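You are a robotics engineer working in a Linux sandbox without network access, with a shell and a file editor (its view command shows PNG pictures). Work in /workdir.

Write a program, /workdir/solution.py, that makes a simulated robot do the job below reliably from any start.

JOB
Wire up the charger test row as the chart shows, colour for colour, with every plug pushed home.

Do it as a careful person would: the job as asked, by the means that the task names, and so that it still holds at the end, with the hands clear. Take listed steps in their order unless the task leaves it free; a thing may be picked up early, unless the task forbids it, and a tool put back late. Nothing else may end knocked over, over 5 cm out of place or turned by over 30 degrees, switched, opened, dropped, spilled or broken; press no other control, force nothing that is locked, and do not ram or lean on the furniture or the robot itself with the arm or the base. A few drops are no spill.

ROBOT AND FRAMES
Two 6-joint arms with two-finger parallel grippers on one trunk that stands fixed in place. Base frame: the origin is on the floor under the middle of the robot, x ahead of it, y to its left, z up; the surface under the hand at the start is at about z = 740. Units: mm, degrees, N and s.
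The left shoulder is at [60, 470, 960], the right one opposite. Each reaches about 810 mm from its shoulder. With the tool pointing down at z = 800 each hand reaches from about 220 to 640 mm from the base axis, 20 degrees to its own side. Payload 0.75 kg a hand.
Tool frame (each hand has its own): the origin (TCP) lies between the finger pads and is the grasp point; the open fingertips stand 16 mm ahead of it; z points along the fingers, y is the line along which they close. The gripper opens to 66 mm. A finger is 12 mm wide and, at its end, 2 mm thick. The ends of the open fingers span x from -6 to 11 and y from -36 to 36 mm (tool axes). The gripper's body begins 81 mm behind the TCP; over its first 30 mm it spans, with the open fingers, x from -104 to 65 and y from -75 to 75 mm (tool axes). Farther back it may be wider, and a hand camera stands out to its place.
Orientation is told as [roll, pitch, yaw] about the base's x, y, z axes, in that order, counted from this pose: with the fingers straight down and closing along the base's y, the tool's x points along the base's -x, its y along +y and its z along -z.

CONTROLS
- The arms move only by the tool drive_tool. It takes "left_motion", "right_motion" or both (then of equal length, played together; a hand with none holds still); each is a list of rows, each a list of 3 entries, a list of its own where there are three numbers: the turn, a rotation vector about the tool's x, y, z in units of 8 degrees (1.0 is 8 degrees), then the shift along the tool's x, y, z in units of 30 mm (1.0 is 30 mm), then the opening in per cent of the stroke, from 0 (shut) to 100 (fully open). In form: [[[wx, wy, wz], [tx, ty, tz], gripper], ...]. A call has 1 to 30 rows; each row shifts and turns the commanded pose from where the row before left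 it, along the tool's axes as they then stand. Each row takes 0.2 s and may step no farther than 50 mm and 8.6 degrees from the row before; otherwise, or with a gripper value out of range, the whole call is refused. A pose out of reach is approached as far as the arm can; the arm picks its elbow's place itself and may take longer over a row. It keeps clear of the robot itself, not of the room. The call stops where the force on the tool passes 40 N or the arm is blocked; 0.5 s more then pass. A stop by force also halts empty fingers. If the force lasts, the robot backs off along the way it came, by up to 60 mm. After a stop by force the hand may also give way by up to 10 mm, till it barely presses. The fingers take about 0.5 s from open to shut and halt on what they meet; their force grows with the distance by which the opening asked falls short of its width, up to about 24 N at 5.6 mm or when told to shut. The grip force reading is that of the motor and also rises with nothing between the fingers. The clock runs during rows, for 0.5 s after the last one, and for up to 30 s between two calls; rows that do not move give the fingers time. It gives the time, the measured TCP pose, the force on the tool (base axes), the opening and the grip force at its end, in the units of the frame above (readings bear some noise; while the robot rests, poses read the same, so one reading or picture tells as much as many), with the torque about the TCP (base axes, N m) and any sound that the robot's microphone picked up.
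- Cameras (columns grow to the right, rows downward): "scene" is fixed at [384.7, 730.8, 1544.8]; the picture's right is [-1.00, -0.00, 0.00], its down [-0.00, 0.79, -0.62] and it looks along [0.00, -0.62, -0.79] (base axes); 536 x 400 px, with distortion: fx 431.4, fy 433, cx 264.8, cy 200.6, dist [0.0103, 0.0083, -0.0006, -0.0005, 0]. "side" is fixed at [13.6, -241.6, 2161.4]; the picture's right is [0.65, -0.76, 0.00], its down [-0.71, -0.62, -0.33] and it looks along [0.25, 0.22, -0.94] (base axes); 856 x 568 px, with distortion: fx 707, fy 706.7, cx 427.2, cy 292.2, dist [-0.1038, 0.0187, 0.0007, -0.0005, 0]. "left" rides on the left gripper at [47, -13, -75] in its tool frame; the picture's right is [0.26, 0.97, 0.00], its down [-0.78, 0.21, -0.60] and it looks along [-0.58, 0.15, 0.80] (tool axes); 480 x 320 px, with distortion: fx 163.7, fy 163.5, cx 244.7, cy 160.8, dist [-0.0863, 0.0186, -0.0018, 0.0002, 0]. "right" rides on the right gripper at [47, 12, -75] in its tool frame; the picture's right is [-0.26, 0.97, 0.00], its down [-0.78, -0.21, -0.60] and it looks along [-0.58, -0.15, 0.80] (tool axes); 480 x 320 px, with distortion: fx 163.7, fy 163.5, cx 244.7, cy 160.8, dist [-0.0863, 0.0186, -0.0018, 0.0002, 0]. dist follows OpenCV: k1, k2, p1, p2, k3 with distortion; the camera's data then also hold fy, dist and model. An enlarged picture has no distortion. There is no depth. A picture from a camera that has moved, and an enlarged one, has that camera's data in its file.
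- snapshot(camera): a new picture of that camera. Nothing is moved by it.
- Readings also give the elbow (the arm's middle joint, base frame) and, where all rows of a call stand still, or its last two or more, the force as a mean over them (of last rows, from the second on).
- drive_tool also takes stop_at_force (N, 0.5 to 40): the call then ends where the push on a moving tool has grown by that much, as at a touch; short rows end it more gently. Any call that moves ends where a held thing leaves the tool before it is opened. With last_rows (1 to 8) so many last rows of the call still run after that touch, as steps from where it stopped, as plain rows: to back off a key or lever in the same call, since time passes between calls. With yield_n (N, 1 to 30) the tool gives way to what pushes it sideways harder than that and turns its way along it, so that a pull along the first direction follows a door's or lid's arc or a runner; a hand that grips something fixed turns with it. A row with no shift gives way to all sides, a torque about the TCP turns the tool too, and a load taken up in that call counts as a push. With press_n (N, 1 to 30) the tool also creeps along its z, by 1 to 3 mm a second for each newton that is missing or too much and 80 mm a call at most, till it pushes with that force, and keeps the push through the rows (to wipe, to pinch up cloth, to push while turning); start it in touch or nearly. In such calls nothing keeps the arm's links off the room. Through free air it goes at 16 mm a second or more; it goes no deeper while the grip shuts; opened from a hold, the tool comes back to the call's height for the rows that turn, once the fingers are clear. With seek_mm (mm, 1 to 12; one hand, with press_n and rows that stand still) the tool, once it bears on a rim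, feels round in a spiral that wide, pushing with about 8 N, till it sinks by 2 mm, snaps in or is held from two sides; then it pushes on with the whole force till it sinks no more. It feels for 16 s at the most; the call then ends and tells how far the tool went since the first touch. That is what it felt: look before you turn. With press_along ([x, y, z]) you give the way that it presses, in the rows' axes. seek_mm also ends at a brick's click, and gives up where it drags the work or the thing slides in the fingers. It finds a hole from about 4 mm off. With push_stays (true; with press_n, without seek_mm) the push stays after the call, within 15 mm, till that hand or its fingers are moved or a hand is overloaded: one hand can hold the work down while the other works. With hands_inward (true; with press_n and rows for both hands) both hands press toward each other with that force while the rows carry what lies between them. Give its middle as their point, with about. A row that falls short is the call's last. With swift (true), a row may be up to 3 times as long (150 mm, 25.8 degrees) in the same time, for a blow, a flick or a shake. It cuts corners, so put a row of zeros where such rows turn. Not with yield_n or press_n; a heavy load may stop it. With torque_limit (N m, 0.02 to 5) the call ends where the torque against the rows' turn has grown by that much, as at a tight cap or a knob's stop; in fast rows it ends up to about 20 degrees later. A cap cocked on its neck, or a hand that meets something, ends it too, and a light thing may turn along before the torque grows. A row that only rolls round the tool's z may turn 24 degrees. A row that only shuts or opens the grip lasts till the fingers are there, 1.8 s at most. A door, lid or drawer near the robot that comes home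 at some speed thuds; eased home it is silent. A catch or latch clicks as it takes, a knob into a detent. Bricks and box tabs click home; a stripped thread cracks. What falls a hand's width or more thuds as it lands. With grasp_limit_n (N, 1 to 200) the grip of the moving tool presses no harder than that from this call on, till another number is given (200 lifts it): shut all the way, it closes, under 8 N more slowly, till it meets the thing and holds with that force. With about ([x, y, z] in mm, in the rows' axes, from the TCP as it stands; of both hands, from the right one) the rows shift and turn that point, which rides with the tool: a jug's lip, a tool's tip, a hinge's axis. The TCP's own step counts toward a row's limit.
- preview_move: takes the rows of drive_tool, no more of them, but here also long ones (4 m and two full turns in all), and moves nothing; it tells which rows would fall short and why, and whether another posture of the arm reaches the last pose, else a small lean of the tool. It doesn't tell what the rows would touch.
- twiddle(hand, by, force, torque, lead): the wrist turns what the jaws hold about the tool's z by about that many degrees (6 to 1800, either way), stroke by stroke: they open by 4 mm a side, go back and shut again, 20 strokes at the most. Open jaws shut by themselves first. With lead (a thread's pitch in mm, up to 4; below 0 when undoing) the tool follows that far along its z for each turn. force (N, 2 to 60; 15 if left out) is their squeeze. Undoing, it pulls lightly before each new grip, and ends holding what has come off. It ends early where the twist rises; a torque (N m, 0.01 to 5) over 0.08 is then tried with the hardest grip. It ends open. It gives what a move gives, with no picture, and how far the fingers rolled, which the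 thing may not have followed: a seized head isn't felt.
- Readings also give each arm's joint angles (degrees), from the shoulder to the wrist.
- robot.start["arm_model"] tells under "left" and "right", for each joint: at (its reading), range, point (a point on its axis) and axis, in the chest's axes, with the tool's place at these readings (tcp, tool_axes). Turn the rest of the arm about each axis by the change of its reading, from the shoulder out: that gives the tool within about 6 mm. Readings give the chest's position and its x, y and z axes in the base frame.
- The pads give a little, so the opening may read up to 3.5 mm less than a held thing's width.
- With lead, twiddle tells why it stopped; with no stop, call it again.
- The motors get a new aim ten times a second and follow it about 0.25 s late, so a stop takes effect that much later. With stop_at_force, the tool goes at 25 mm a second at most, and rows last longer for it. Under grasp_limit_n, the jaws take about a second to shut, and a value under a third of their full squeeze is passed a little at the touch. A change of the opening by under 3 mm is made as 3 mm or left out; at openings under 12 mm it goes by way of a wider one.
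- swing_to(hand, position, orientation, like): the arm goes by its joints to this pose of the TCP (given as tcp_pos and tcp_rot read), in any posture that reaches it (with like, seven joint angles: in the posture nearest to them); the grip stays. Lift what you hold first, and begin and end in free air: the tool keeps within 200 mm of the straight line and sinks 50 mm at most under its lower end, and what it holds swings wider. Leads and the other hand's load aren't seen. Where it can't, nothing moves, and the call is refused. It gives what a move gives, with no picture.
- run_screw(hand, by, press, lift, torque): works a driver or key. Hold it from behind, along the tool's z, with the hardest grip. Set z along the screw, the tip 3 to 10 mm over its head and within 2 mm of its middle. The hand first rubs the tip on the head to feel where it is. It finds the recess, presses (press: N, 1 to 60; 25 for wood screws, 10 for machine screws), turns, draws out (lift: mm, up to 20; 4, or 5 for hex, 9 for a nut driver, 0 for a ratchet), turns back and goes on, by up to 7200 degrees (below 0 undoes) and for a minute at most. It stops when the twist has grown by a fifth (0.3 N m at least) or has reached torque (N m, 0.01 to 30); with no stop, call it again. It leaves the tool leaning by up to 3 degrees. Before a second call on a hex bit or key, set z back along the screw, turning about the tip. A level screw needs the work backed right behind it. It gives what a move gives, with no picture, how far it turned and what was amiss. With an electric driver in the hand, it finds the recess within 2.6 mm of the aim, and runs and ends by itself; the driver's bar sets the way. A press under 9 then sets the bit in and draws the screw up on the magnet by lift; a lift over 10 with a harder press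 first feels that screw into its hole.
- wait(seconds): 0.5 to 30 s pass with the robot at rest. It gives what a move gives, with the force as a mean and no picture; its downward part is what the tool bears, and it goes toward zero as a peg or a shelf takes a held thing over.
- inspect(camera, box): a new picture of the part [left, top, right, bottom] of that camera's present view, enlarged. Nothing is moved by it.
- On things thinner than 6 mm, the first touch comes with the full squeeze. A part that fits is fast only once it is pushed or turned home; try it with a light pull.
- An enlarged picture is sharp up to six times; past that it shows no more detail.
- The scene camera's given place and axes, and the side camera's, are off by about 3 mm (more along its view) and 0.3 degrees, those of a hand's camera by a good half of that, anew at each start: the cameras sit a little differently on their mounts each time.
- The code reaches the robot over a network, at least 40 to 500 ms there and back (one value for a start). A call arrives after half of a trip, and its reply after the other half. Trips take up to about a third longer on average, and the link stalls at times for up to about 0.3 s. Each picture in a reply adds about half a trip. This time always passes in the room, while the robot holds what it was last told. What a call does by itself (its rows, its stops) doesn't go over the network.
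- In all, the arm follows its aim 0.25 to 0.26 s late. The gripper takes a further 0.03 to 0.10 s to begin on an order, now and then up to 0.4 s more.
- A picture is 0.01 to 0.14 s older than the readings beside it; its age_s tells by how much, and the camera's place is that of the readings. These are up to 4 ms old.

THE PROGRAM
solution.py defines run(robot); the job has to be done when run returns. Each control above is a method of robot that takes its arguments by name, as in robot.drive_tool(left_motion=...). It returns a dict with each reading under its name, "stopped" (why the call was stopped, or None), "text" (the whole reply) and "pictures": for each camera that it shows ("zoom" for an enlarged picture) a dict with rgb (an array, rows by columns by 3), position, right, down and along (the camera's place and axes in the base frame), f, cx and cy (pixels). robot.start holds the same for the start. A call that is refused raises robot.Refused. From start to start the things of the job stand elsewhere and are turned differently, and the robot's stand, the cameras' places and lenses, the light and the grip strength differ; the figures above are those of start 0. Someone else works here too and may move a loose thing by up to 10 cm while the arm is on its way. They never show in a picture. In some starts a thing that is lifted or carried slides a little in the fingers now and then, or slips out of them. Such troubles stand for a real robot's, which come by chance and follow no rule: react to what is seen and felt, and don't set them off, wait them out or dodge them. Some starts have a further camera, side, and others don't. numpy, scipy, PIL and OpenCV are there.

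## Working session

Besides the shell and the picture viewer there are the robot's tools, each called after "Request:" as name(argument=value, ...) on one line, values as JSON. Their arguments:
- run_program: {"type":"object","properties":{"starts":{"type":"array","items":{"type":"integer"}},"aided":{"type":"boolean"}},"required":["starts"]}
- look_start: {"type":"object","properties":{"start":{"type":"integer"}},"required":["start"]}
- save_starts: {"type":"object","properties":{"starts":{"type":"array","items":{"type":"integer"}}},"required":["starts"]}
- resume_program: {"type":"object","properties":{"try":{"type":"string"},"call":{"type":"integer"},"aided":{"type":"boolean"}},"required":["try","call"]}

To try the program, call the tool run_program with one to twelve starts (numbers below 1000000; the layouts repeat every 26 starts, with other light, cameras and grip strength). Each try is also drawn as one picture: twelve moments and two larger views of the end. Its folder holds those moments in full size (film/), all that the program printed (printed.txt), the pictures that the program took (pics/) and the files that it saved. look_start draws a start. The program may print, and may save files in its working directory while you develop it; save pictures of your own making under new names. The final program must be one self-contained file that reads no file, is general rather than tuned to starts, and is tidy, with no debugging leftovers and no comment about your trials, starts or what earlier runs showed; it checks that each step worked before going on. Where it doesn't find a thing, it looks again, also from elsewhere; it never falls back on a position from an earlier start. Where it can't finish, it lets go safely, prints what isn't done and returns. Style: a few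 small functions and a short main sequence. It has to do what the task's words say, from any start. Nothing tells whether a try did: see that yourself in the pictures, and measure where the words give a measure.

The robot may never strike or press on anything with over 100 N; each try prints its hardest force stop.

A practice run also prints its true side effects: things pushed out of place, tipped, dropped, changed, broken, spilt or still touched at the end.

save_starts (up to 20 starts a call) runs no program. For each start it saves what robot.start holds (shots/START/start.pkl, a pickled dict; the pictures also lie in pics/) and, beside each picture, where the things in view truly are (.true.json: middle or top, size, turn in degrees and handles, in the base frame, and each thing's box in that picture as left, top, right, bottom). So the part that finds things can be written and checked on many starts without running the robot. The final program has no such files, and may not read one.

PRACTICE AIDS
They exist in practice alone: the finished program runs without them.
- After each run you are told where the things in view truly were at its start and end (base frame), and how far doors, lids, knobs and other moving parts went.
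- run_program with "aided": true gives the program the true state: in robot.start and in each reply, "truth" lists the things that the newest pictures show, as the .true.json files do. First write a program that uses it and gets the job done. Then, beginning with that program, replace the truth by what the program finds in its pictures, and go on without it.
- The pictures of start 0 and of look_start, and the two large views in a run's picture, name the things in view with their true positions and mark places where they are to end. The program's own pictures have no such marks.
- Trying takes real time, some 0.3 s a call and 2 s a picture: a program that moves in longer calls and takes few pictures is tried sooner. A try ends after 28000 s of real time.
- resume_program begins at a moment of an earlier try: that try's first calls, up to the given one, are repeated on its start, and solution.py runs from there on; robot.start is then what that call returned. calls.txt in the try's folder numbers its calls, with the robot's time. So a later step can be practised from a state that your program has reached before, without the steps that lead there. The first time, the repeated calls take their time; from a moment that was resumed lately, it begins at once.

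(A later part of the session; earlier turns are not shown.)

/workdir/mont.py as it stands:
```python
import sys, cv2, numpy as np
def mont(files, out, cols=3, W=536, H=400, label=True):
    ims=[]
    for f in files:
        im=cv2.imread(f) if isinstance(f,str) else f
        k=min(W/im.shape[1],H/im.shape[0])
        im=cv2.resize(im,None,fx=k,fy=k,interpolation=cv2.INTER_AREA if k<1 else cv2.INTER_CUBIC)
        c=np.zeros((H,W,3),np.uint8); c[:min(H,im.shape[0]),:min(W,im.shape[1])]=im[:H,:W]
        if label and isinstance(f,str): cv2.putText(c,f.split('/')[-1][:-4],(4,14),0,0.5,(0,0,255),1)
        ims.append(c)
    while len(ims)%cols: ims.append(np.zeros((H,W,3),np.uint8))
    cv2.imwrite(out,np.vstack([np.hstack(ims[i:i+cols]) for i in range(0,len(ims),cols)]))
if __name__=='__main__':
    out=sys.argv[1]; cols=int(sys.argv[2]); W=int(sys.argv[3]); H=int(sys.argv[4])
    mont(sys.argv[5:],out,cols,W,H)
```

```bash
cd /workdir && cat src/arm.py
```

```text
# ---------------------------------------------------------------- the robot

class Calibration:
    """A Kalman filter over the row's place and, for each arm, its joint offsets and camera mount."""

    def __init__(self, row):
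        arm = np.r_[0.6, 0.6, 0.8, 2.0, 1.5, 2.0, [1.7] * 3, np.radians([0.2] * 3)]
        self.x = np.r_[row[:3, 3], heading(row), np.zeros(24)]
        self.P = np.diag(np.r_[9, 9, 2, 0.8, arm, arm] ** 2)

    @staticmethod
    def split(x, side):
        own = x[4:16] if side == 'left' else x[16:]
        return pose(x[:3], euler(0, 0, x[3])), own[:6], own[6:]

    def camera(self, arm, view, x):
        row, offsets, mount = self.split(x, arm.side)
        error = arm.chain.forward(arm.joints + offsets) @ inverse(arm.chain.forward(arm.joints))
        return inverse(row) @ moved(error @ view.told, mount)

    def update(self, arm, view, span=0.0):
        """Fit the row in a view of this arm's camera, and learn from the fit if it is sound."""
        guess = view.pose
        A = np.transpose([between(guess, self.camera(arm, view, self.x + 0.001 * e)) / 0.001 for e in np.eye(28)])
        S = A @ self.P @ A.T + spread(0.5, 0.15)
        reach = max(3.0, view.f / 60)
        fit = fit_edges(view, row_outline, guess, S, np.r_[reach, np.geomspace(reach, 2, 5)], 0.6,
                        start=swing_search(view, guess, span) if span else None)
        step = between(guess, fit.pose)
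        weight = np.linalg.inv(S)
        if fit.found < 20 or fit.share < 0.4 or step @ weight @ step > 30:
            return None
        gain = self.P @ A.T @ weight
        self.x = self.x + gain @ step
        self.P = self.P - gain @ (S - fit.covariance) @ gain.T + 1e-4 * np.diag(np.diag(self.P))
        view.pose = fit.pose
        return fit

    def centre(self, arm, point):
        """Learn that a point given in the camera's axes lies midway between the fingers."""
        def aside(x):
            return apply(moved(arm.mount, self.split(x, arm.side)[2]), point)[1]

        A = np.array([(aside(self.x + 0.001 * e) - aside(self.x)) / 0.001 for e in np.eye(28)])
        gain = self.P @ A / (A @ self.P @ A + 0.4)
        self.x, self.P = self.x - gain * aside(self.x), self.P - np.outer(gain, A @ self.P)


class Setback(Exception):
    """A step that did not work. The hand lets go and the step is planned anew."""


class Arm:
    """One arm with its camera. Poses are true ones in the row's frame unless they are called read."""
    PLAY = np.array([0.15, 0.85, 0.5, 0.25, 0.25, 0.2])       # half the friction dead band of each joint
    STIFFNESS = np.array([3.4, 3.8, 5.0, 2.0, 2.0, 2.0])      # N m a degree
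    SAFE = 112.0                                              # a height of the TCP that clears everything

    def __init__(self, robot, side, calibration):
        self.robot, self.side, self.calibration = robot, side, calibration
        self.chain = Chain(robot.start, side)
        self.sounds = ''
        self.note(robot.start)
        self.aim, self.grip = self.read, 66.0
        self.lens = robot.start['pictures'][side]
        view = View(self.lens)
        self.gains = view.gains
        self.mount = inverse(self.chain.forward(self.chain.start)) @ view.told

    def note(self, reply):
        self.reply = reply
        self.read = pose(reply[self.side + '_tcp_pos'], euler(*reply[self.side + '_tcp_rot']) @ FINGERS_DOWN)
        self.joints = np.array(reply[self.side + '_joint angles'])[Chain.JOINTS]
        self.opening = reply[self.side + '_opening']
        self.force = np.array(reply[self.side + '_ft_force'])
        self.listen(reply)

    def listen(self, reply):
        self.sounds += reply.get('heard') or ''
        if reply.get('heard'): log('  HEARD', reply['heard'], self.side, reply.get('time'))  #D

    @property
    def errors(self):
        return self.calibration.split(self.calibration.x, self.side)

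    @property
    def tool(self):
        row, offsets, _ = self.errors
        error = self.chain.forward(self.joints + offsets) @ inverse(self.chain.forward(self.joints))
        return inverse(row) @ error @ self.read

    @property
    def camera(self):
        """The camera's pose in the tool's frame."""
        return moved(self.mount, self.errors[2])

    def solve(self, T):
        """The joint readings for a pose, or None where it is beyond the arm or near a singularity."""
        row, offsets, _ = self.errors
        q = self.chain.solve(row @ T)
        return q - offsets if q is not None and self.chain.allows(q - offsets) else None

    def strain(self, T):
        """0 for an easy posture, more toward the limits."""
        q = self.solve(T)
        if q is None:
            return np.inf
        limits = np.maximum(0, np.maximum(self.chain.limits[:, 0] - q, q - self.chain.limits[:, 1]) + 14).sum() / 8
        return limits + max(0, 55 - q[2], q[2] - 135) / 14 + max(0, 25 - q[4]) / 8

    def winds(self, A, B):
        """Whether the hand would go the long way round between two poses, winding up a cord that it holds."""
        start, end = self.solve(A), self.solve(B)
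        return start is not None and end is not None and abs(self.chain.swing(start, end)) > 0.95 * np.pi

    def drive(self, reads, pace=45.0, **options):
        """Play read poses in rows of at most pace mm. Raises a Setback if something stops the hand."""
        rows, aims = [], [self.aim]
        for T in reads:
            start, whole = aims[-1], between(aims[-1], T)
            count = int(max(np.linalg.norm(whole[:3]) / pace, np.degrees(np.linalg.norm(whole[3:])) / 8.4)) + 1
            aims += [moved(start, whole * (i + 1) / count) for i in range(count)]
        for a, b in zip(aims, aims[1:]):
            step = between(a, b)
            rows.append([(np.degrees(step[3:]) / 8).tolist(), (step[:3] / 30).tolist(), self.grip / 0.66])
        for i in range(0, len(rows), 30):
            self.note(self.robot.drive_tool(**{self.side + '_motion': rows[i:i + 30]}, **options))
            if self.reply['stopped']:
                self.aim = self.read
                log('STOP', self.side, self.reply['stopped'], self.tool[:3, 3])  #D
                raise Setback(self.reply['stopped'])
            if 'reach' in self.reply['text']: log('SHORT', [l[l.index('reach') - 80:][:200] for l in self.reply['text'].split('\n') if 'reach' in l])  #D
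        self.aim = aims[-1]
        rec_drive(self)  #D
        if np.linalg.norm(self.force) > 36.5:
            self.ease()

    def ease(self):
        """Back off a little from the force limit, at which the robot drops its aim without a word."""
        self.drive([moved(self.aim, 0.12 * between(self.aim, self.read))])
        log('  EASED', self.force)  #D
        if np.linalg.norm(self.force) < 17:
            self.aim = self.read

    def relax(self):
        self.drive([self.read], pace=10)

    def move(self, *postures, pace=40.0):
        """Go through joint angles on straight lines, as far as the arm's reach allows that."""
        qs = [self.chain.solve(self.aim)]
        for q in postures:
            qs += self.chain.line(qs[-1], q, pace)
        self.drive([self.chain.forward(q) for q in qs[1:] + qs[-1:]])
        read = self.chain.solve(self.read)
        self.aim = self.chain.forward(read + np.clip(qs[-1] - read, -1.3 * self.PLAY, 1.3 * self.PLAY))
        if distance(self.read[:3, 3], self.chain.forward(qs[-1])[:3, 3]) > 30:
            raise Setback('the hand is held back')

    def shifted(self, q, shift):
        """The posture that shifts the tool from another: without a turn where the arm can do that."""
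        shift = self.errors[0][:3, :3] @ shift
        straight = self.chain.solve(pose(shift) @ self.chain.forward(q))
        sound = straight is not None and self.chain.allows(straight) and abs(straight - q).max() < 45
        return straight if sound else self.chain.shifted(q, shift)

    def shift(self, *shifts, pace=15.0):
        """Go through shifts that all count from where the tool is."""
        self.move(*(self.shifted(self.chain.solve(self.read), shift) for shift in shifts), pace=pace)

    def posture(self, T):
        q = self.solve(T)
        if q is None:
            raise Setback('out of reach')
        return q

    def above(self, q):
        return self.shifted(q, max(0, self.SAFE + BENCH_HEIGHT - self.chain.forward(q)[2, 3]) * Z)

    def travel(self, q, pace=40.0):
        """Go to a posture, over the top unless it is close by."""
        goal = self.chain.forward(q)
        if distance(self.read[:2, 3], goal[:2, 3]) < 25 and np.linalg.norm(between(self.read, goal)[3:]) < 0.5:
            self.move(q, pace=pace / 2)
        else:
            self.move(self.above(self.chain.solve(self.read)), self.above(q), q, pace=pace)

    def set_grip(self, opening, force=200):
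        self.grip = float(opening)
        self.drive([self.aim] * 4, grasp_limit_n=force)

    def look(self, point=None, zoom=1.0, balance=False):
        """A picture, enlarged around a point of the row's frame, with the fingers masked."""
        size = np.array(self.lens['rgb'].shape[1::-1])
        middle = size / 2
        if point is not None:
            local = apply(inverse(self.tool @ self.camera), point)
            ray = local[:2] / max(local[2], 1)
            k1, k2 = self.lens['dist'][:2]
            r2 = min(ray @ ray, 4)
            middle = self.lens['f'] * ray * (1 + k1 * r2 + k2 * r2 ** 2) + [self.lens['cx'], self.lens['cy']]
        half = size / zoom / 2
        middle = np.clip(middle, half, size - half)
        box = [int(round(v)) for v in np.r_[middle - half, middle + half]]
        reply = self.robot.inspect(camera=self.side, box=box)
        self.listen(reply)
        view = View(reply['pictures']['zoom'], self.gains, balance)
        self.gains = view.gains
        view.pose = self.calibration.camera(self, view, self.calibration.x)
        for part in fingers(self.opening):
            view.hide(apply(inverse(self.camera), part), view.f / 160)
        return view


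class Glide:
    """Fine moves of a point of the tool. The wrist rests, while each of the three big joints
    is aimed past its friction, whose share is learnt from step to step."""

    def __init__(self, arm, point, goal, offset):
        """Start with the point at an offset from where the goal pose has it."""
        self.arm, self.point = arm, point
        self.lead, self.way = np.zeros(3), np.zeros(3)
        self.target, self.joints = apply(goal, point), arm.posture(goal)
        arm.travel(arm.chain.shifted(self.joints, arm.errors[0][:3, :3] @ offset, point), pace=30)

    @property
    def error(self):
        return apply(self.arm.tool, self.point) - self.target

    @property
    def slopes(self):
        return self.arm.errors[0][:3, :3].T @ self.arm.chain.slopes(self.arm.joints, self.point)

    @property
    def push(self):
        """How far the aim leads the point beyond what friction needs, in mm."""
        return self.slopes[:, :3] @ self.lead

    def reading(self):
        return (self.arm.chain.solve(self.arm.read)[:3] + self.arm.joints[:3]) / 2

    def aim_at(self, goal, pace, bend=0.0):
        aim = np.r_[goal + self.lead + self.way * Arm.PLAY[:3], self.joints[3:]] + bend
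        self.arm.drive([self.arm.chain.forward(aim)], pace)

    def step(self, shift, gain=0.4):
        wanted = np.linalg.solve(self.slopes[:, :3], shift)
        self.way = np.where(abs(wanted) > 0.03, np.sign(wanted), self.way)
        goal = self.reading() + wanted
        self.aim_at(goal, max(1.5, np.linalg.norm(shift) / 2))
        self.lead = np.clip(self.lead + gain * (goal - self.reading()), -4, 4)

    def press(self, force, resting=None):
        """Bend every joint so far that the point, which must bear on something, pushes with a force in N.
        A resting joint leaves part of its load to its friction, which keeps the force reading low."""
        self.way = np.sign(np.linalg.solve(self.slopes[:, :3], force)) * np.where(np.arange(3) == resting, -0.4, 1)
        self.aim_at(self.reading(), 10, np.degrees(force @ self.slopes) / 1000 / Arm.STIFFNESS)
        log('    p', force, self.error, self.arm.force, self.arm.opening)  #D
```

```bash
cd /workdir && ls runs/025_start5 | head -30; ls runs/025_start5/film; ls runs/025_start5/* | wc -l
```

```text
calls.txt
d001_survey.jpg
d002_survey.jpg
d003_survey.jpg
d004_survey.jpg
d005_survey.jpg
d006_survey.jpg
d007_survey.jpg
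d008_survey.jpg
d009_survey.jpg
d010_survey.jpg
d011_survey.jpg
d012_map.png
d013_sight_yellow.jpg
d014_sight_yellow.jpg
d015_lifted_yellow.jpg
d016_laid_yellow.jpg
d017_sight_yellow.jpg
d018_survey.jpg
d019_sight_yellow.jpg
d020_lifted_yellow.jpg
d021_laid_yellow.jpg
d022_sight_yellow.jpg
d023_sight_black.jpg
d024_survey.jpg
d025_sight_black.jpg
d026_lifted_black.jpg
d027_laid_black.jpg
d028_sight_yellow.jpg
d029_sight_yellow.jpg
00_0s.png
01_78s.png
02_133s.png
03_269s.png
04_525s.png
05_803s.png
06_989s.png
07_1350s.png
08_1844s.png
09_2389s.png
10_2647s.png
11_2975s.png
1071
```

```bash
cd /workdir && ls runs/025_start5 | grep -v '^d[0-9]' ; python3 mont.py m.png 3 640 424 runs/025_start5/film/0[0-8]*.png
```

```text
calls.txt
end_scene.jpg
end_side.jpg
film
film.png
o.txt
pics
printed.txt
rec.pkl
solution.py
```

View /workdir/m.png

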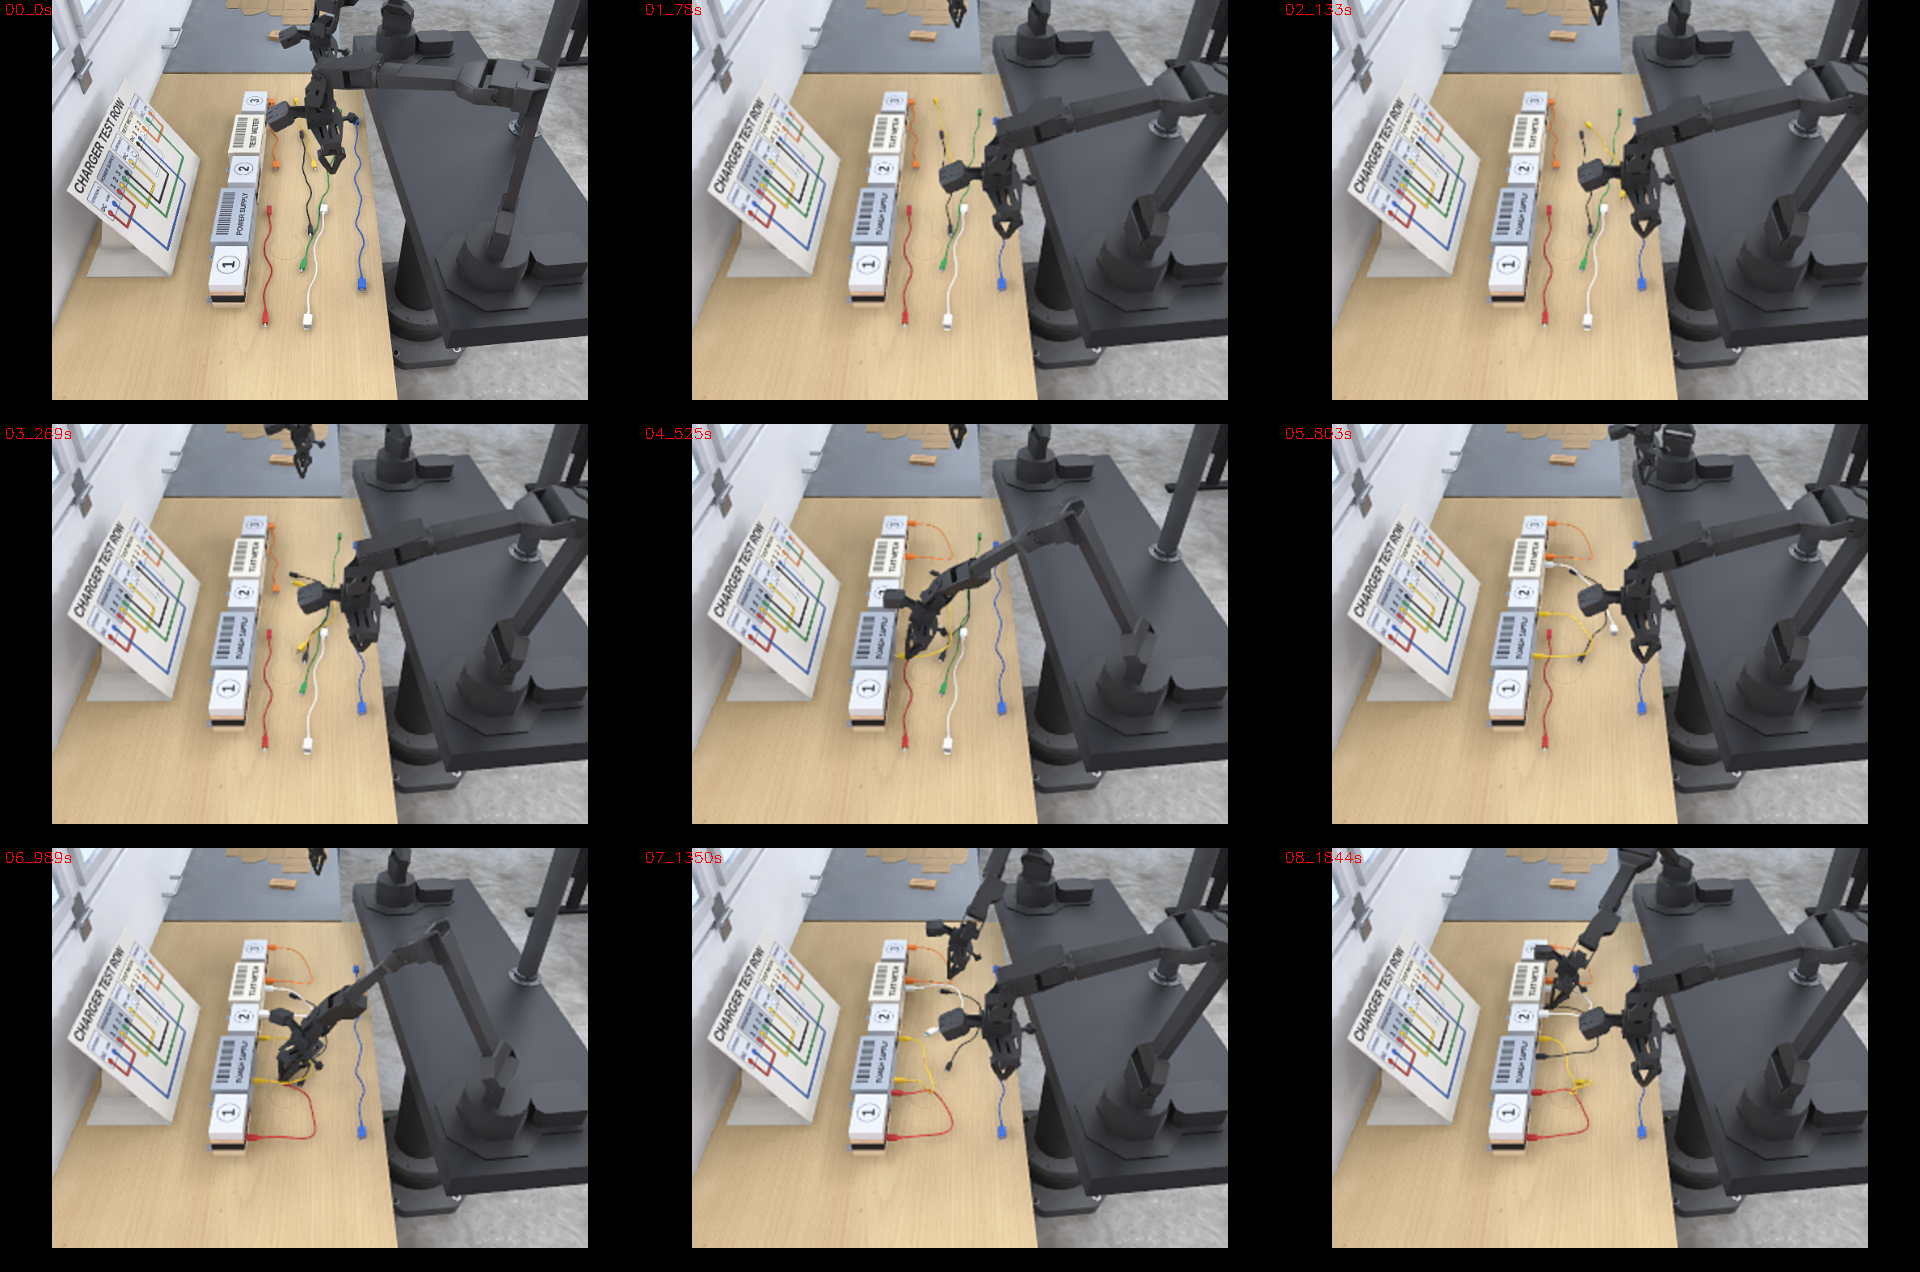

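```bash
cd /workdir && grep -n -E 'JOB white|HEARD thud|SHOW|show' runs/025_start5/o.txt | head -20; awk '/JOB white \(0, -179/ && !s {s=1} s{print; n++} n>90{exit}' runs/025_start5/o.txt | grep -v '^    ' | cut -c1-200
```

```text
368:JOB white (0.0, -179.5, 33.9) [-173.2   74.8    6. ] [  0.   0. -90.]  try 0 t 624.3 call 397
391:JOB white (0.0, -27.0, 68.0) [-134.2  408.8    6. ] [ 0.  0. 90.]  try 0 t 678.9 call 424
394:JOB white (0.0, -179.5, 33.9) [-182.2 -203.2    6. ] [  0.   0. -70.]  try 1 t 685.2 call 426
411:  HEARD thud right 723.2
418:JOB white (0.0, -179.5, 33.9) [ -99.8 -137.2    6. ] [  0.   0. -20.]  try 2 t 732.7 call 452
461:JOB white (0.0, -27.0, 68.0) False  try 0 t 789.7 call 494
472:JOB white (0.0, -27.0, 68.0) [-195.8   61.2    6. ] [  0.   0. 100.]  try 0 t 811.5 call 507
884:JOB white (0.0, -179.5, 33.9) [ -15.9 -180.6   34.9] [-0.6  2.2  1.7]  try 3 t 1431.5 call 921
954:JOB white (0.0, -27.0, 68.0) [-78.2 -10.8   6. ] [ 0.  0. 50.]  try 1 t 1542.7 call 995
998:JOB white (0.0, -179.5, 33.9) [ -14.8 -180.8    6. ] [ 0.  0. 10.]  try 4 t 1606.1 call 1039
1037:JOB white (0.0, -179.5, 33.9) [ -91.8 -147.8    6. ] [  0.   0. -20.]  try 5 t 1661.2 call 1073
```

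```bash
cd /workdir && ls runs/025_start5 | grep -E 'white|survey' | sed -n 12,50p; cat dbg.py | head -80
```

```text
d018_survey.jpg
d024_survey.jpg
d033_survey.jpg
d038_survey.jpg
d061_sight_white.jpg
d062_survey.jpg
d063_sight_white.jpg
d064_lifted_white.jpg
d065_laid_white.jpg
d066_sight_white.jpg
d067_sight_white.jpg
d068_survey.jpg
d069_sight_white.jpg
d070_lifted_white.jpg
d071_laid_white.jpg
d072_sight_white.jpg
d073_sight_white.jpg
d074_lifted_white.jpg
d075_socket_white.jpg
d076_survey.jpg
d077_survey.jpg
d078_survey.jpg
d079_survey.jpg
d080_survey.jpg
d081_sight_white.jpg
d082_sight_white.jpg
d083_lifted_white.jpg
d084_socket_white.jpg
d085_survey.jpg
d088_survey.jpg
d094_survey.jpg
d105_survey.jpg
d106_survey.jpg
d107_survey.jpg
d108_survey.jpg
d109_survey.jpg
d110_survey.jpg
d111_survey.jpg
d112_survey.jpg


import pickle, time, sys
np.set_printoptions(precision=2, suppress=True, linewidth=200)
LOG=open('o.txt','w'); NPIC=[0]; T0=time.time()
def log(*a): print(*a,file=LOG,flush=True)
def rpyof(T): return Rotation.from_matrix(T[:3,:3]).as_euler('xyz',degrees=True).round(1)
def pp(T): return f'{T[:3,3].round(1)} {rpyof(T)}'
def brief(a): return [l for l in a.reply['text'].split('\n') if not l.startswith(('left','right','chest','time'))]
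def overlay(view,items,k=1):
    im=np.clip(view.rgb[:,:,::-1],0,255).astype(np.uint8).copy()
    im=cv2.resize(im,None,fx=k,fy=k,interpolation=cv2.INTER_CUBIC)
    cs,_=cv2.findContours(cv2.resize((view.clear>0).astype(np.uint8),None,fx=k,fy=k,interpolation=0),cv2.RETR_LIST,cv2.CHAIN_APPROX_NONE); cv2.drawContours(im,cs,-1,(255,255,0),1)
    for eye,outline,col in items:
        local,uv,*_=lay_out(view,eye,outline)
        for u,z in zip(uv,local[:,2]):
            if z>20 and abs(u).max()<3000: cv2.circle(im,tuple(np.round((u+.5)*k-.5).astype(int)),1,col,-1)
    return im
def show(view,name,row=False,plug=None):
    it=[(view.pose,row_outline,(0,255,0))] if row else []
    if plug: it.append((inverse(plug[1]),partial(plug_outline,colour=plug[0]),(255,0,255)))
    NPIC[0]+=1; cv2.imwrite(f'd{NPIC[0]:03d}_{name}.jpg',overlay(view,it)); log(f'    [d{NPIC[0]:03d}]')
def mapimage(b):
    pal=np.array([TONES[c][::-1] for c in LEADS]+[TONES['wood'][::-1]*0.7],np.uint8); im=pal[b.cells.astype(int)].copy(); im[b.stale&(b.cells==BARE)]=(70,95,105); im[~b.open]=(40,60,70)
    for c in LEADS:
        for p in b.plugs(c):
            u=[tuple(int(v) for v in ((b.CORNER-q)[1::-1]/b.CELL)) for q in (p[:3,3],apply(p,35*X))]; cv2.arrowedLine(im,*u,(255,0,255),1,tipLength=0.3)
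    return im
def showmap(cell):
    NPIC[0]+=1; cv2.imwrite(f'd{NPIC[0]:03d}_map.png',mapimage(cell.bench)); log(f'    [d{NPIC[0]:03d}] map',{c:len(cell.bench.plugs(c)) for c in LEADS})
def final_pictures(robot,cell):
    showmap(cell)
    for c in ('side','scene'):
        p=robot.start['pictures'].get(c)
        if p is None: continue
        V=View(p); u=V.pixels(apply(inverse(V.told)@cell.row,corners((-200,-400,0),(20,400,70)))); s=np.array(p['rgb'].shape[1::-1])
        box=np.r_[np.clip(u.min(0),0,s),np.clip(u.max(0),0,s)]
        cv2.imwrite(f'end_{c}.jpg',robot.inspect(camera=c,box=[int(x) for x in box])['pictures']['zoom']['rgb'][:,:,::-1])


REC={'views':[], 'drives':[], 'n':0}
def record(robot):
    for name in ('drive_tool','inspect','snapshot','wait','preview_move','swing_to'):
        def wrap(f):
            def g(*a,**k):
                REC['n']+=1
                return f(*a,**k)
            return g
        try: setattr(robot,name,wrap(getattr(robot,name)))
        except Exception as e: log('norec',name,e)
def rec_view(arm,view,tag):
    REC['views'].append(dict(n=REC['n'],side=arm.side,pose=view.pose,gains=view.gains,opening=arm.opening,camera=arm.camera,row=arm.errors[0],tag=tag,tool=arm.tool))
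def rec_drive(arm):
    r=arm.reply; s=arm.side
    REC['drives'].append((s,arm.chain.solve(arm.aim),arm.joints,r[s+'_ft_force'],r[s+'_moment'],r['time'],arm.opening))
def rec_save():
    pickle.dump(REC,open('rec.pkl','wb'))
```

```bash
cd /workdir && sed -n 368,420p runs/025_start5/o.txt | cut -c1-200; cd runs/025_start5; python3 ../../mont.py ../../m.png 4 480 320 d06[1-9]*.jpg d07[0-2]*.jpg
```

```text
JOB white (0.0, -179.5, 33.9) [-173.2   74.8    6. ] [  0.   0. -90.]  try 0 t 624.3 call 397
  sight white [-170.7   72.6    5.3] [ -0.3   1.9 -95.9] 54 1.0 merit 35.3 under -1.1
    [d061]
  plan stage left 0.01 (20, 0) lies -0.3 clutter 2
  look [-160. -200.    0.] right
    [d062]
  sight white [-170.8   73.2    6.1] [  0.1   2.5 -95.9] 51 0.96 merit 32.2 under -0.4
    [d063]
    l [ 0.83 -0.89  9.01] [-0.62  0.4  -0.  ] [-9.7  8.4  4. ]
    l [-0.03  0.14  4.3 ] [-0.5   0.17 -0.07] [-9.4  6.   4.5]
    l [0.08 0.25 1.3 ] [-0.67  0.04 -0.15] [-9.7  6.5  4.9]
    l [ 0.54 -0.31  0.4 ] [-0.95  0.14 -0.39] [-9.6  8.1  6.3]
  lowered [ 0.54 -0.31  0.4 ] [-0.95  0.14 -0.39]
  held white [-0.4 -1.  13.7] [-179.5  -23.7 -179.3] 20 0.8 merit 3.2 open 18.3 moved [ 0.66  0.3   0.37  0.94  3.44 -1.05]
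    [d064]
  lay down [-160.  -200.     7.8] [  0.   0. -60.] twist -0.7608833783021112
    l [ 1.08 -2.27 11.32] [-0.09 -0.12  0.64] [ 1.3 -0.7  5. ]
    l [-1.8   1.75  0.77] [ 0.86 -1.12  2.99] [-6.9 15.   3.7]
    l [ 3.1  -2.23  1.91] [-0.93  0.3   1.94] [-10.9  21.    4.7]
    l [ 1.03 -1.12 -0.9 ] [-1.14  0.22  2.68] [ 12.6 -21.1  -4.5]
    l [-0.61  0.22 -0.98] [-1.05  0.11  2.95] [ 11.6 -22.4  -3.6]
  lowered [-0.61  0.22 -0.98] [-1.05  0.11  2.95]
    [d065]
JOB white (0.0, -27.0, 68.0) [-134.2  408.8    6. ] [ 0.  0. 90.]  try 0 t 678.9 call 424
  sight white [-134.2  408.7    6. ] [-0. -0. 90.] 0 0.0 merit -16.2 under 0.0
    [d066]
JOB white (0.0, -179.5, 33.9) [-182.2 -203.2    6. ] [  0.   0. -70.]  try 1 t 685.2 call 426
  sight white [-205.3 -203.7    6.6] [  1.2   2.  -89.1] 53 0.96 merit 31.2 under 0.1
    [d067]
  plan stage right 0.04 (20, 0) lies 1.2 clutter 9
  look [-100. -120.    0.] right
    [d068]
  sight white [-204.8 -203.6    6.6] [  0.9   1.2 -89.1] 48 0.89 merit 28.4 under 0.3
    [d069]
    l [ 1.07  1.26 11.44] [-0.94 -0.06 -0.48] [ -8.8 -13.7   2.8]
    l [0.14 1.25 5.4 ] [-1.13 -0.95 -0.69] [ -7.8 -13.3   4. ]
    l [0.44 1.18 4.31] [-1.26 -1.58 -1.6 ] [-4.5 -6.6  3.9]
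    l [0.32 1.25 1.5 ] [-1.22 -1.83 -1.88] [ -5.5 -10.1   4. ]
    l [0.39 0.75 0.63] [-1.07 -2.48 -2.08] [ 7.6 14.1  7.2]
  lowered [0.39 0.75 0.63] [-1.07 -2.48 -2.08]
  held white [-2.5 -0.  17.5] [ 179.9  -19.8 -179.6] 16 0.64 merit 5.2 open 16.8 moved [ 2.68 -0.18 -0.31 -0.8  -0.26 -0.18]
    [d070]
  lay down [-100.  -120.     7.5] [0. 0. 0.] twist -0.04908179115108169
  HEARD thud right 723.2
    l [ 0.12 -0.88  8.46] [0.48 1.31 0.96] [2.3 3.6 4.9]
    l [0.31 0.27 3.6 ] [0.06 1.04 1.08] [-10.7 -15.8   4.4]
    l [0.09 0.23 2.07] [-0.07  0.95  0.3 ] [ -8.6 -12.3   4.8]
    l [ 0.47  1.07 -0.54] [-0.26  0.55  0.64] [-10.  -15.1   4. ]
  lowered [ 0.47  1.07 -0.54] [-0.26  0.55  0.64]
    [d071]
JOB white (0.0, -179.5, 33.9) [ -99.8 -137.2    6. ] [  0.   0. -20.]  try 2 t 732.7 call 452
  sight white [-102.4 -136.3    6.7] [  0.3   5.  -18.5] 48 0.89 merit 29.2 under -0.2
    [d072]
```

View /workdir/m.png

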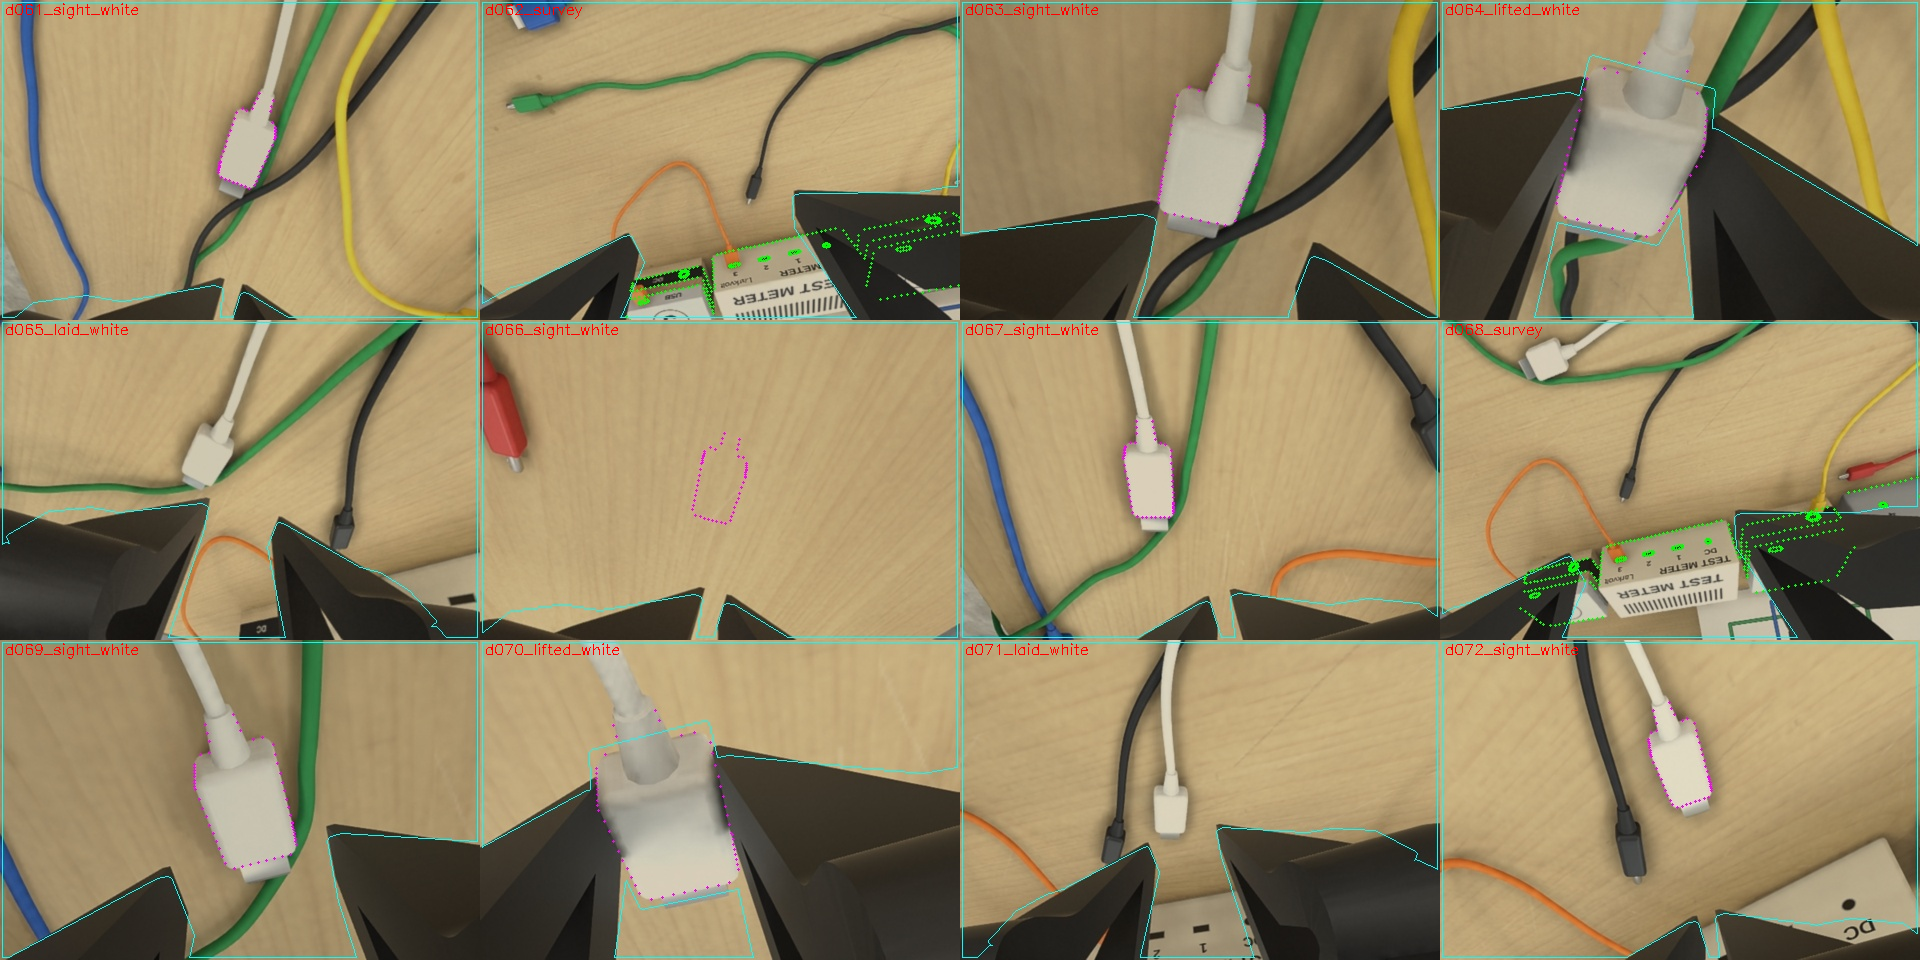

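```bash
cd /workdir && sed -n '/^class Bench/,$p' src/vision.py
```

```text
class Bench:
    """A map of the bench top: the lead that each cell last showed, and whether it may have changed since."""
    CELL, CORNER = 1.5, np.array([120, 606, 6.0])
    POINTS = grid(CORNER, np.eye(3), (423, 1212), CELL)

    def __init__(self, row):
        x, y = self.POINTS[..., 0], self.POINTS[..., 1]
        self.open = ((x < -3) | (abs(y) > BOXES[0][1][1] + 3)) & (apply(row, self.POINTS)[..., 0] > STAND[1][0] - 14)
        self.cells = np.full(x.shape, BARE)
        self.stale = self.open.copy()
        self.mistaken = []

    def within(self, point, radius):
        return np.linalg.norm(self.POINTS[..., :2] - point[:2], axis=2) < radius

    def paint(self, view, row, obstacles):
        rgb, seen = colours_at(view, self.POINTS, int(view.f / 40))
        seen &= self.open
        sight = unit(view.pose[:3, 3] - self.POINTS[seen])
        seen[seen] = (sight[:, 2] > 0.6) & ~hidden(self.POINTS[seen], sight, row, obstacles)
        self.cells[seen] = lead_labels(rgb, seen)
        self.stale[seen] = False

    def disturb(self, colour, point):
        """Note that a lead has been taken from a place, which may have moved anything."""
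        self.cells[self.within(point, 45) & self.own(colour)] = BARE
        self.stale, self.mistaken = self.open.copy(), []

    def stalest(self, colour=None):
        """The place most worth a look, along a lead if one is given. None if all is known."""
        stale = cv2.morphologyEx(np.uint8(self.stale), cv2.MORPH_OPEN, np.ones((7, 7)))
        worth = cv2.blur(np.float32(stale), (161, 81)) * stale
        if colour:
            known = self.own(colour) | self.within(np.mean(CHART[colour], axis=0), 30)
            worth /= 1 + (cv2.distanceTransform(np.uint8(~known), cv2.DIST_L2, 3) * self.CELL / 40) ** 2
        else:
            worth *= (abs(self.POINTS[..., 1]) < 500) * (1 + self.POINTS[..., 1] / 700)
        return self.POINTS.reshape(-1, 3)[worth.argmax()] if worth.any() else None

    def shares(self, mask, places, xs, ys):
        """For each place (x, y, yaw), the mean of a mask over a lattice of points laid there."""
        places = np.atleast_2d(places)
        lattice = np.array([complex(x, y) for x in xs for y in ys])
        at = (places[:, 0] + 1j * places[:, 1])[:, None] + np.exp(1j * np.radians(places[:, 2:])) * lattice
        uv = np.stack([self.CORNER[1] - at.imag, self.CORNER[0] - at.real], -1) / self.CELL - 0.5
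        return sample(np.float32(mask), uv).mean(1)

    def own(self, colour):
        return self.cells == LEADS.index(colour)

    def foreign(self, colour):
        """The cells of other leads, without specks and rims."""
        others = np.uint8(~self.own(colour) & (self.cells != BARE))
        return cv2.morphologyEx(others, cv2.MORPH_OPEN, np.ones((2, 2)))

    def plugs(self, colour):
        """Poses of the patches of a colour that are shaped like a plug with its cord, the best first."""
        own, half = np.float32(self.own(colour)), half_size(colour)[1]
        mass, soft = (cv2.GaussianBlur(own, (0, 0), size / self.CELL) for size in (5, 1.2))
        cord, covered = cv2.dilate(own, np.ones((3, 3))), self.foreign(colour)
        inside = np.linspace(-11, 11, 6), np.array([-1, 0, 1]) * (half / 3 + 2.5)
        found = []
        for peak in self.POINTS[(mass > 0.5) & (mass == cv2.dilate(mass, np.ones((15, 15))))][:40]:
            places = np.array(list(product(*(p + np.arange(-6, 7, 2) for p in peak[:2]), range(0, 360, 10))))
            body = self.shares(soft + 0.6 * covered, places, *inside)
            tail = self.shares(np.maximum(cord, 0.4 * covered), places, np.linspace(-36, -18, 7), [0])
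            halo = self.shares(soft, places, (-32, -24, -8, 0, 8), (-half - 5, half + 5))
            nose = self.shares(soft, places, (27, 31, 35), (-6, -3, 0, 3, 6))
            scores = body + 0.4 * tail - 0.6 * halo - 0.9 * nose - 0.1 * self.shares(soft, places, (17, 20), (-6, 0, 6))
            found.append((scores.max(), lying(*places[scores.argmax()])))
        plugs = []
        for score, plug in sorted(found, key=lambda match: -match[0]):
            taken = [other[:3, 3] for other in plugs] + [place for name, place in self.mistaken if name == colour]
            if score > 0.95 and all(distance(plug[:3, 3], place) > 16 for place in taken):
                plugs.append(plug)
        self.scores = sorted((round(float(f[0]), 2) for f in found), reverse=True)  #D
        return plugs

    def clutter(self, colour, plug, along=0.0):
        """The share of the fingers' way to a plug that cords and other plugs take up."""
        place, half = (*plug[:2, 3], heading(plug)), half_size(colour)[1]
        xs, beside = along + np.linspace(-8, 8, 9), np.arange(half + 4, half + 11, 2)
        foreign, far = self.foreign(colour), beside[2:]
        return (self.shares(foreign, place, xs, np.linspace(2 - half, half - 2, 7))[0]
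                + self.shares(foreign, place, xs, np.r_[beside, -beside])[0]
                + 0.5 * self.shares(self.own(colour), place, xs, np.r_[far, -far])[0]) / 2

    def cord_pieces(self, colour):
        """Poses of straight pieces of a lead's cord."""
        own, pieces = self.own(colour), []
        depth = cv2.distanceTransform(np.uint8(own), cv2.DIST_L2, 3)
        for point in self.POINTS[own & (depth == cv2.dilate(depth, np.ones((3, 3)))) & (depth < 3)]:
            if all(distance(point, other[:3, 3]) > 15 for other in pieces):
                places = [(*point[:2], yaw) for yaw in range(-90, 90, 6)]
                along = self.shares(depth, places, np.linspace(-14, 14, 15), [0])
                if self.shares(own, places[along.argmax()], np.linspace(-14, 14, 15), [0])[0] > 0.9:
                    pieces.append(lying(*places[along.argmax()], CORD))
        return pieces

    def lost_end(self, colour):
        """Where a lead whose plug can't be made out most likely ends: at a doubtful patch, or far from its sockets."""
        doubtful = [place for name, place in self.mistaken if name == colour]
        points = [piece[:3, 3] for piece in self.cord_pieces(colour)] + [np.array(CHART[colour][0])]
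        return doubtful[0] if doubtful else max(points, key=lambda point: distance(point, np.mean(CHART[colour], axis=0)))
```

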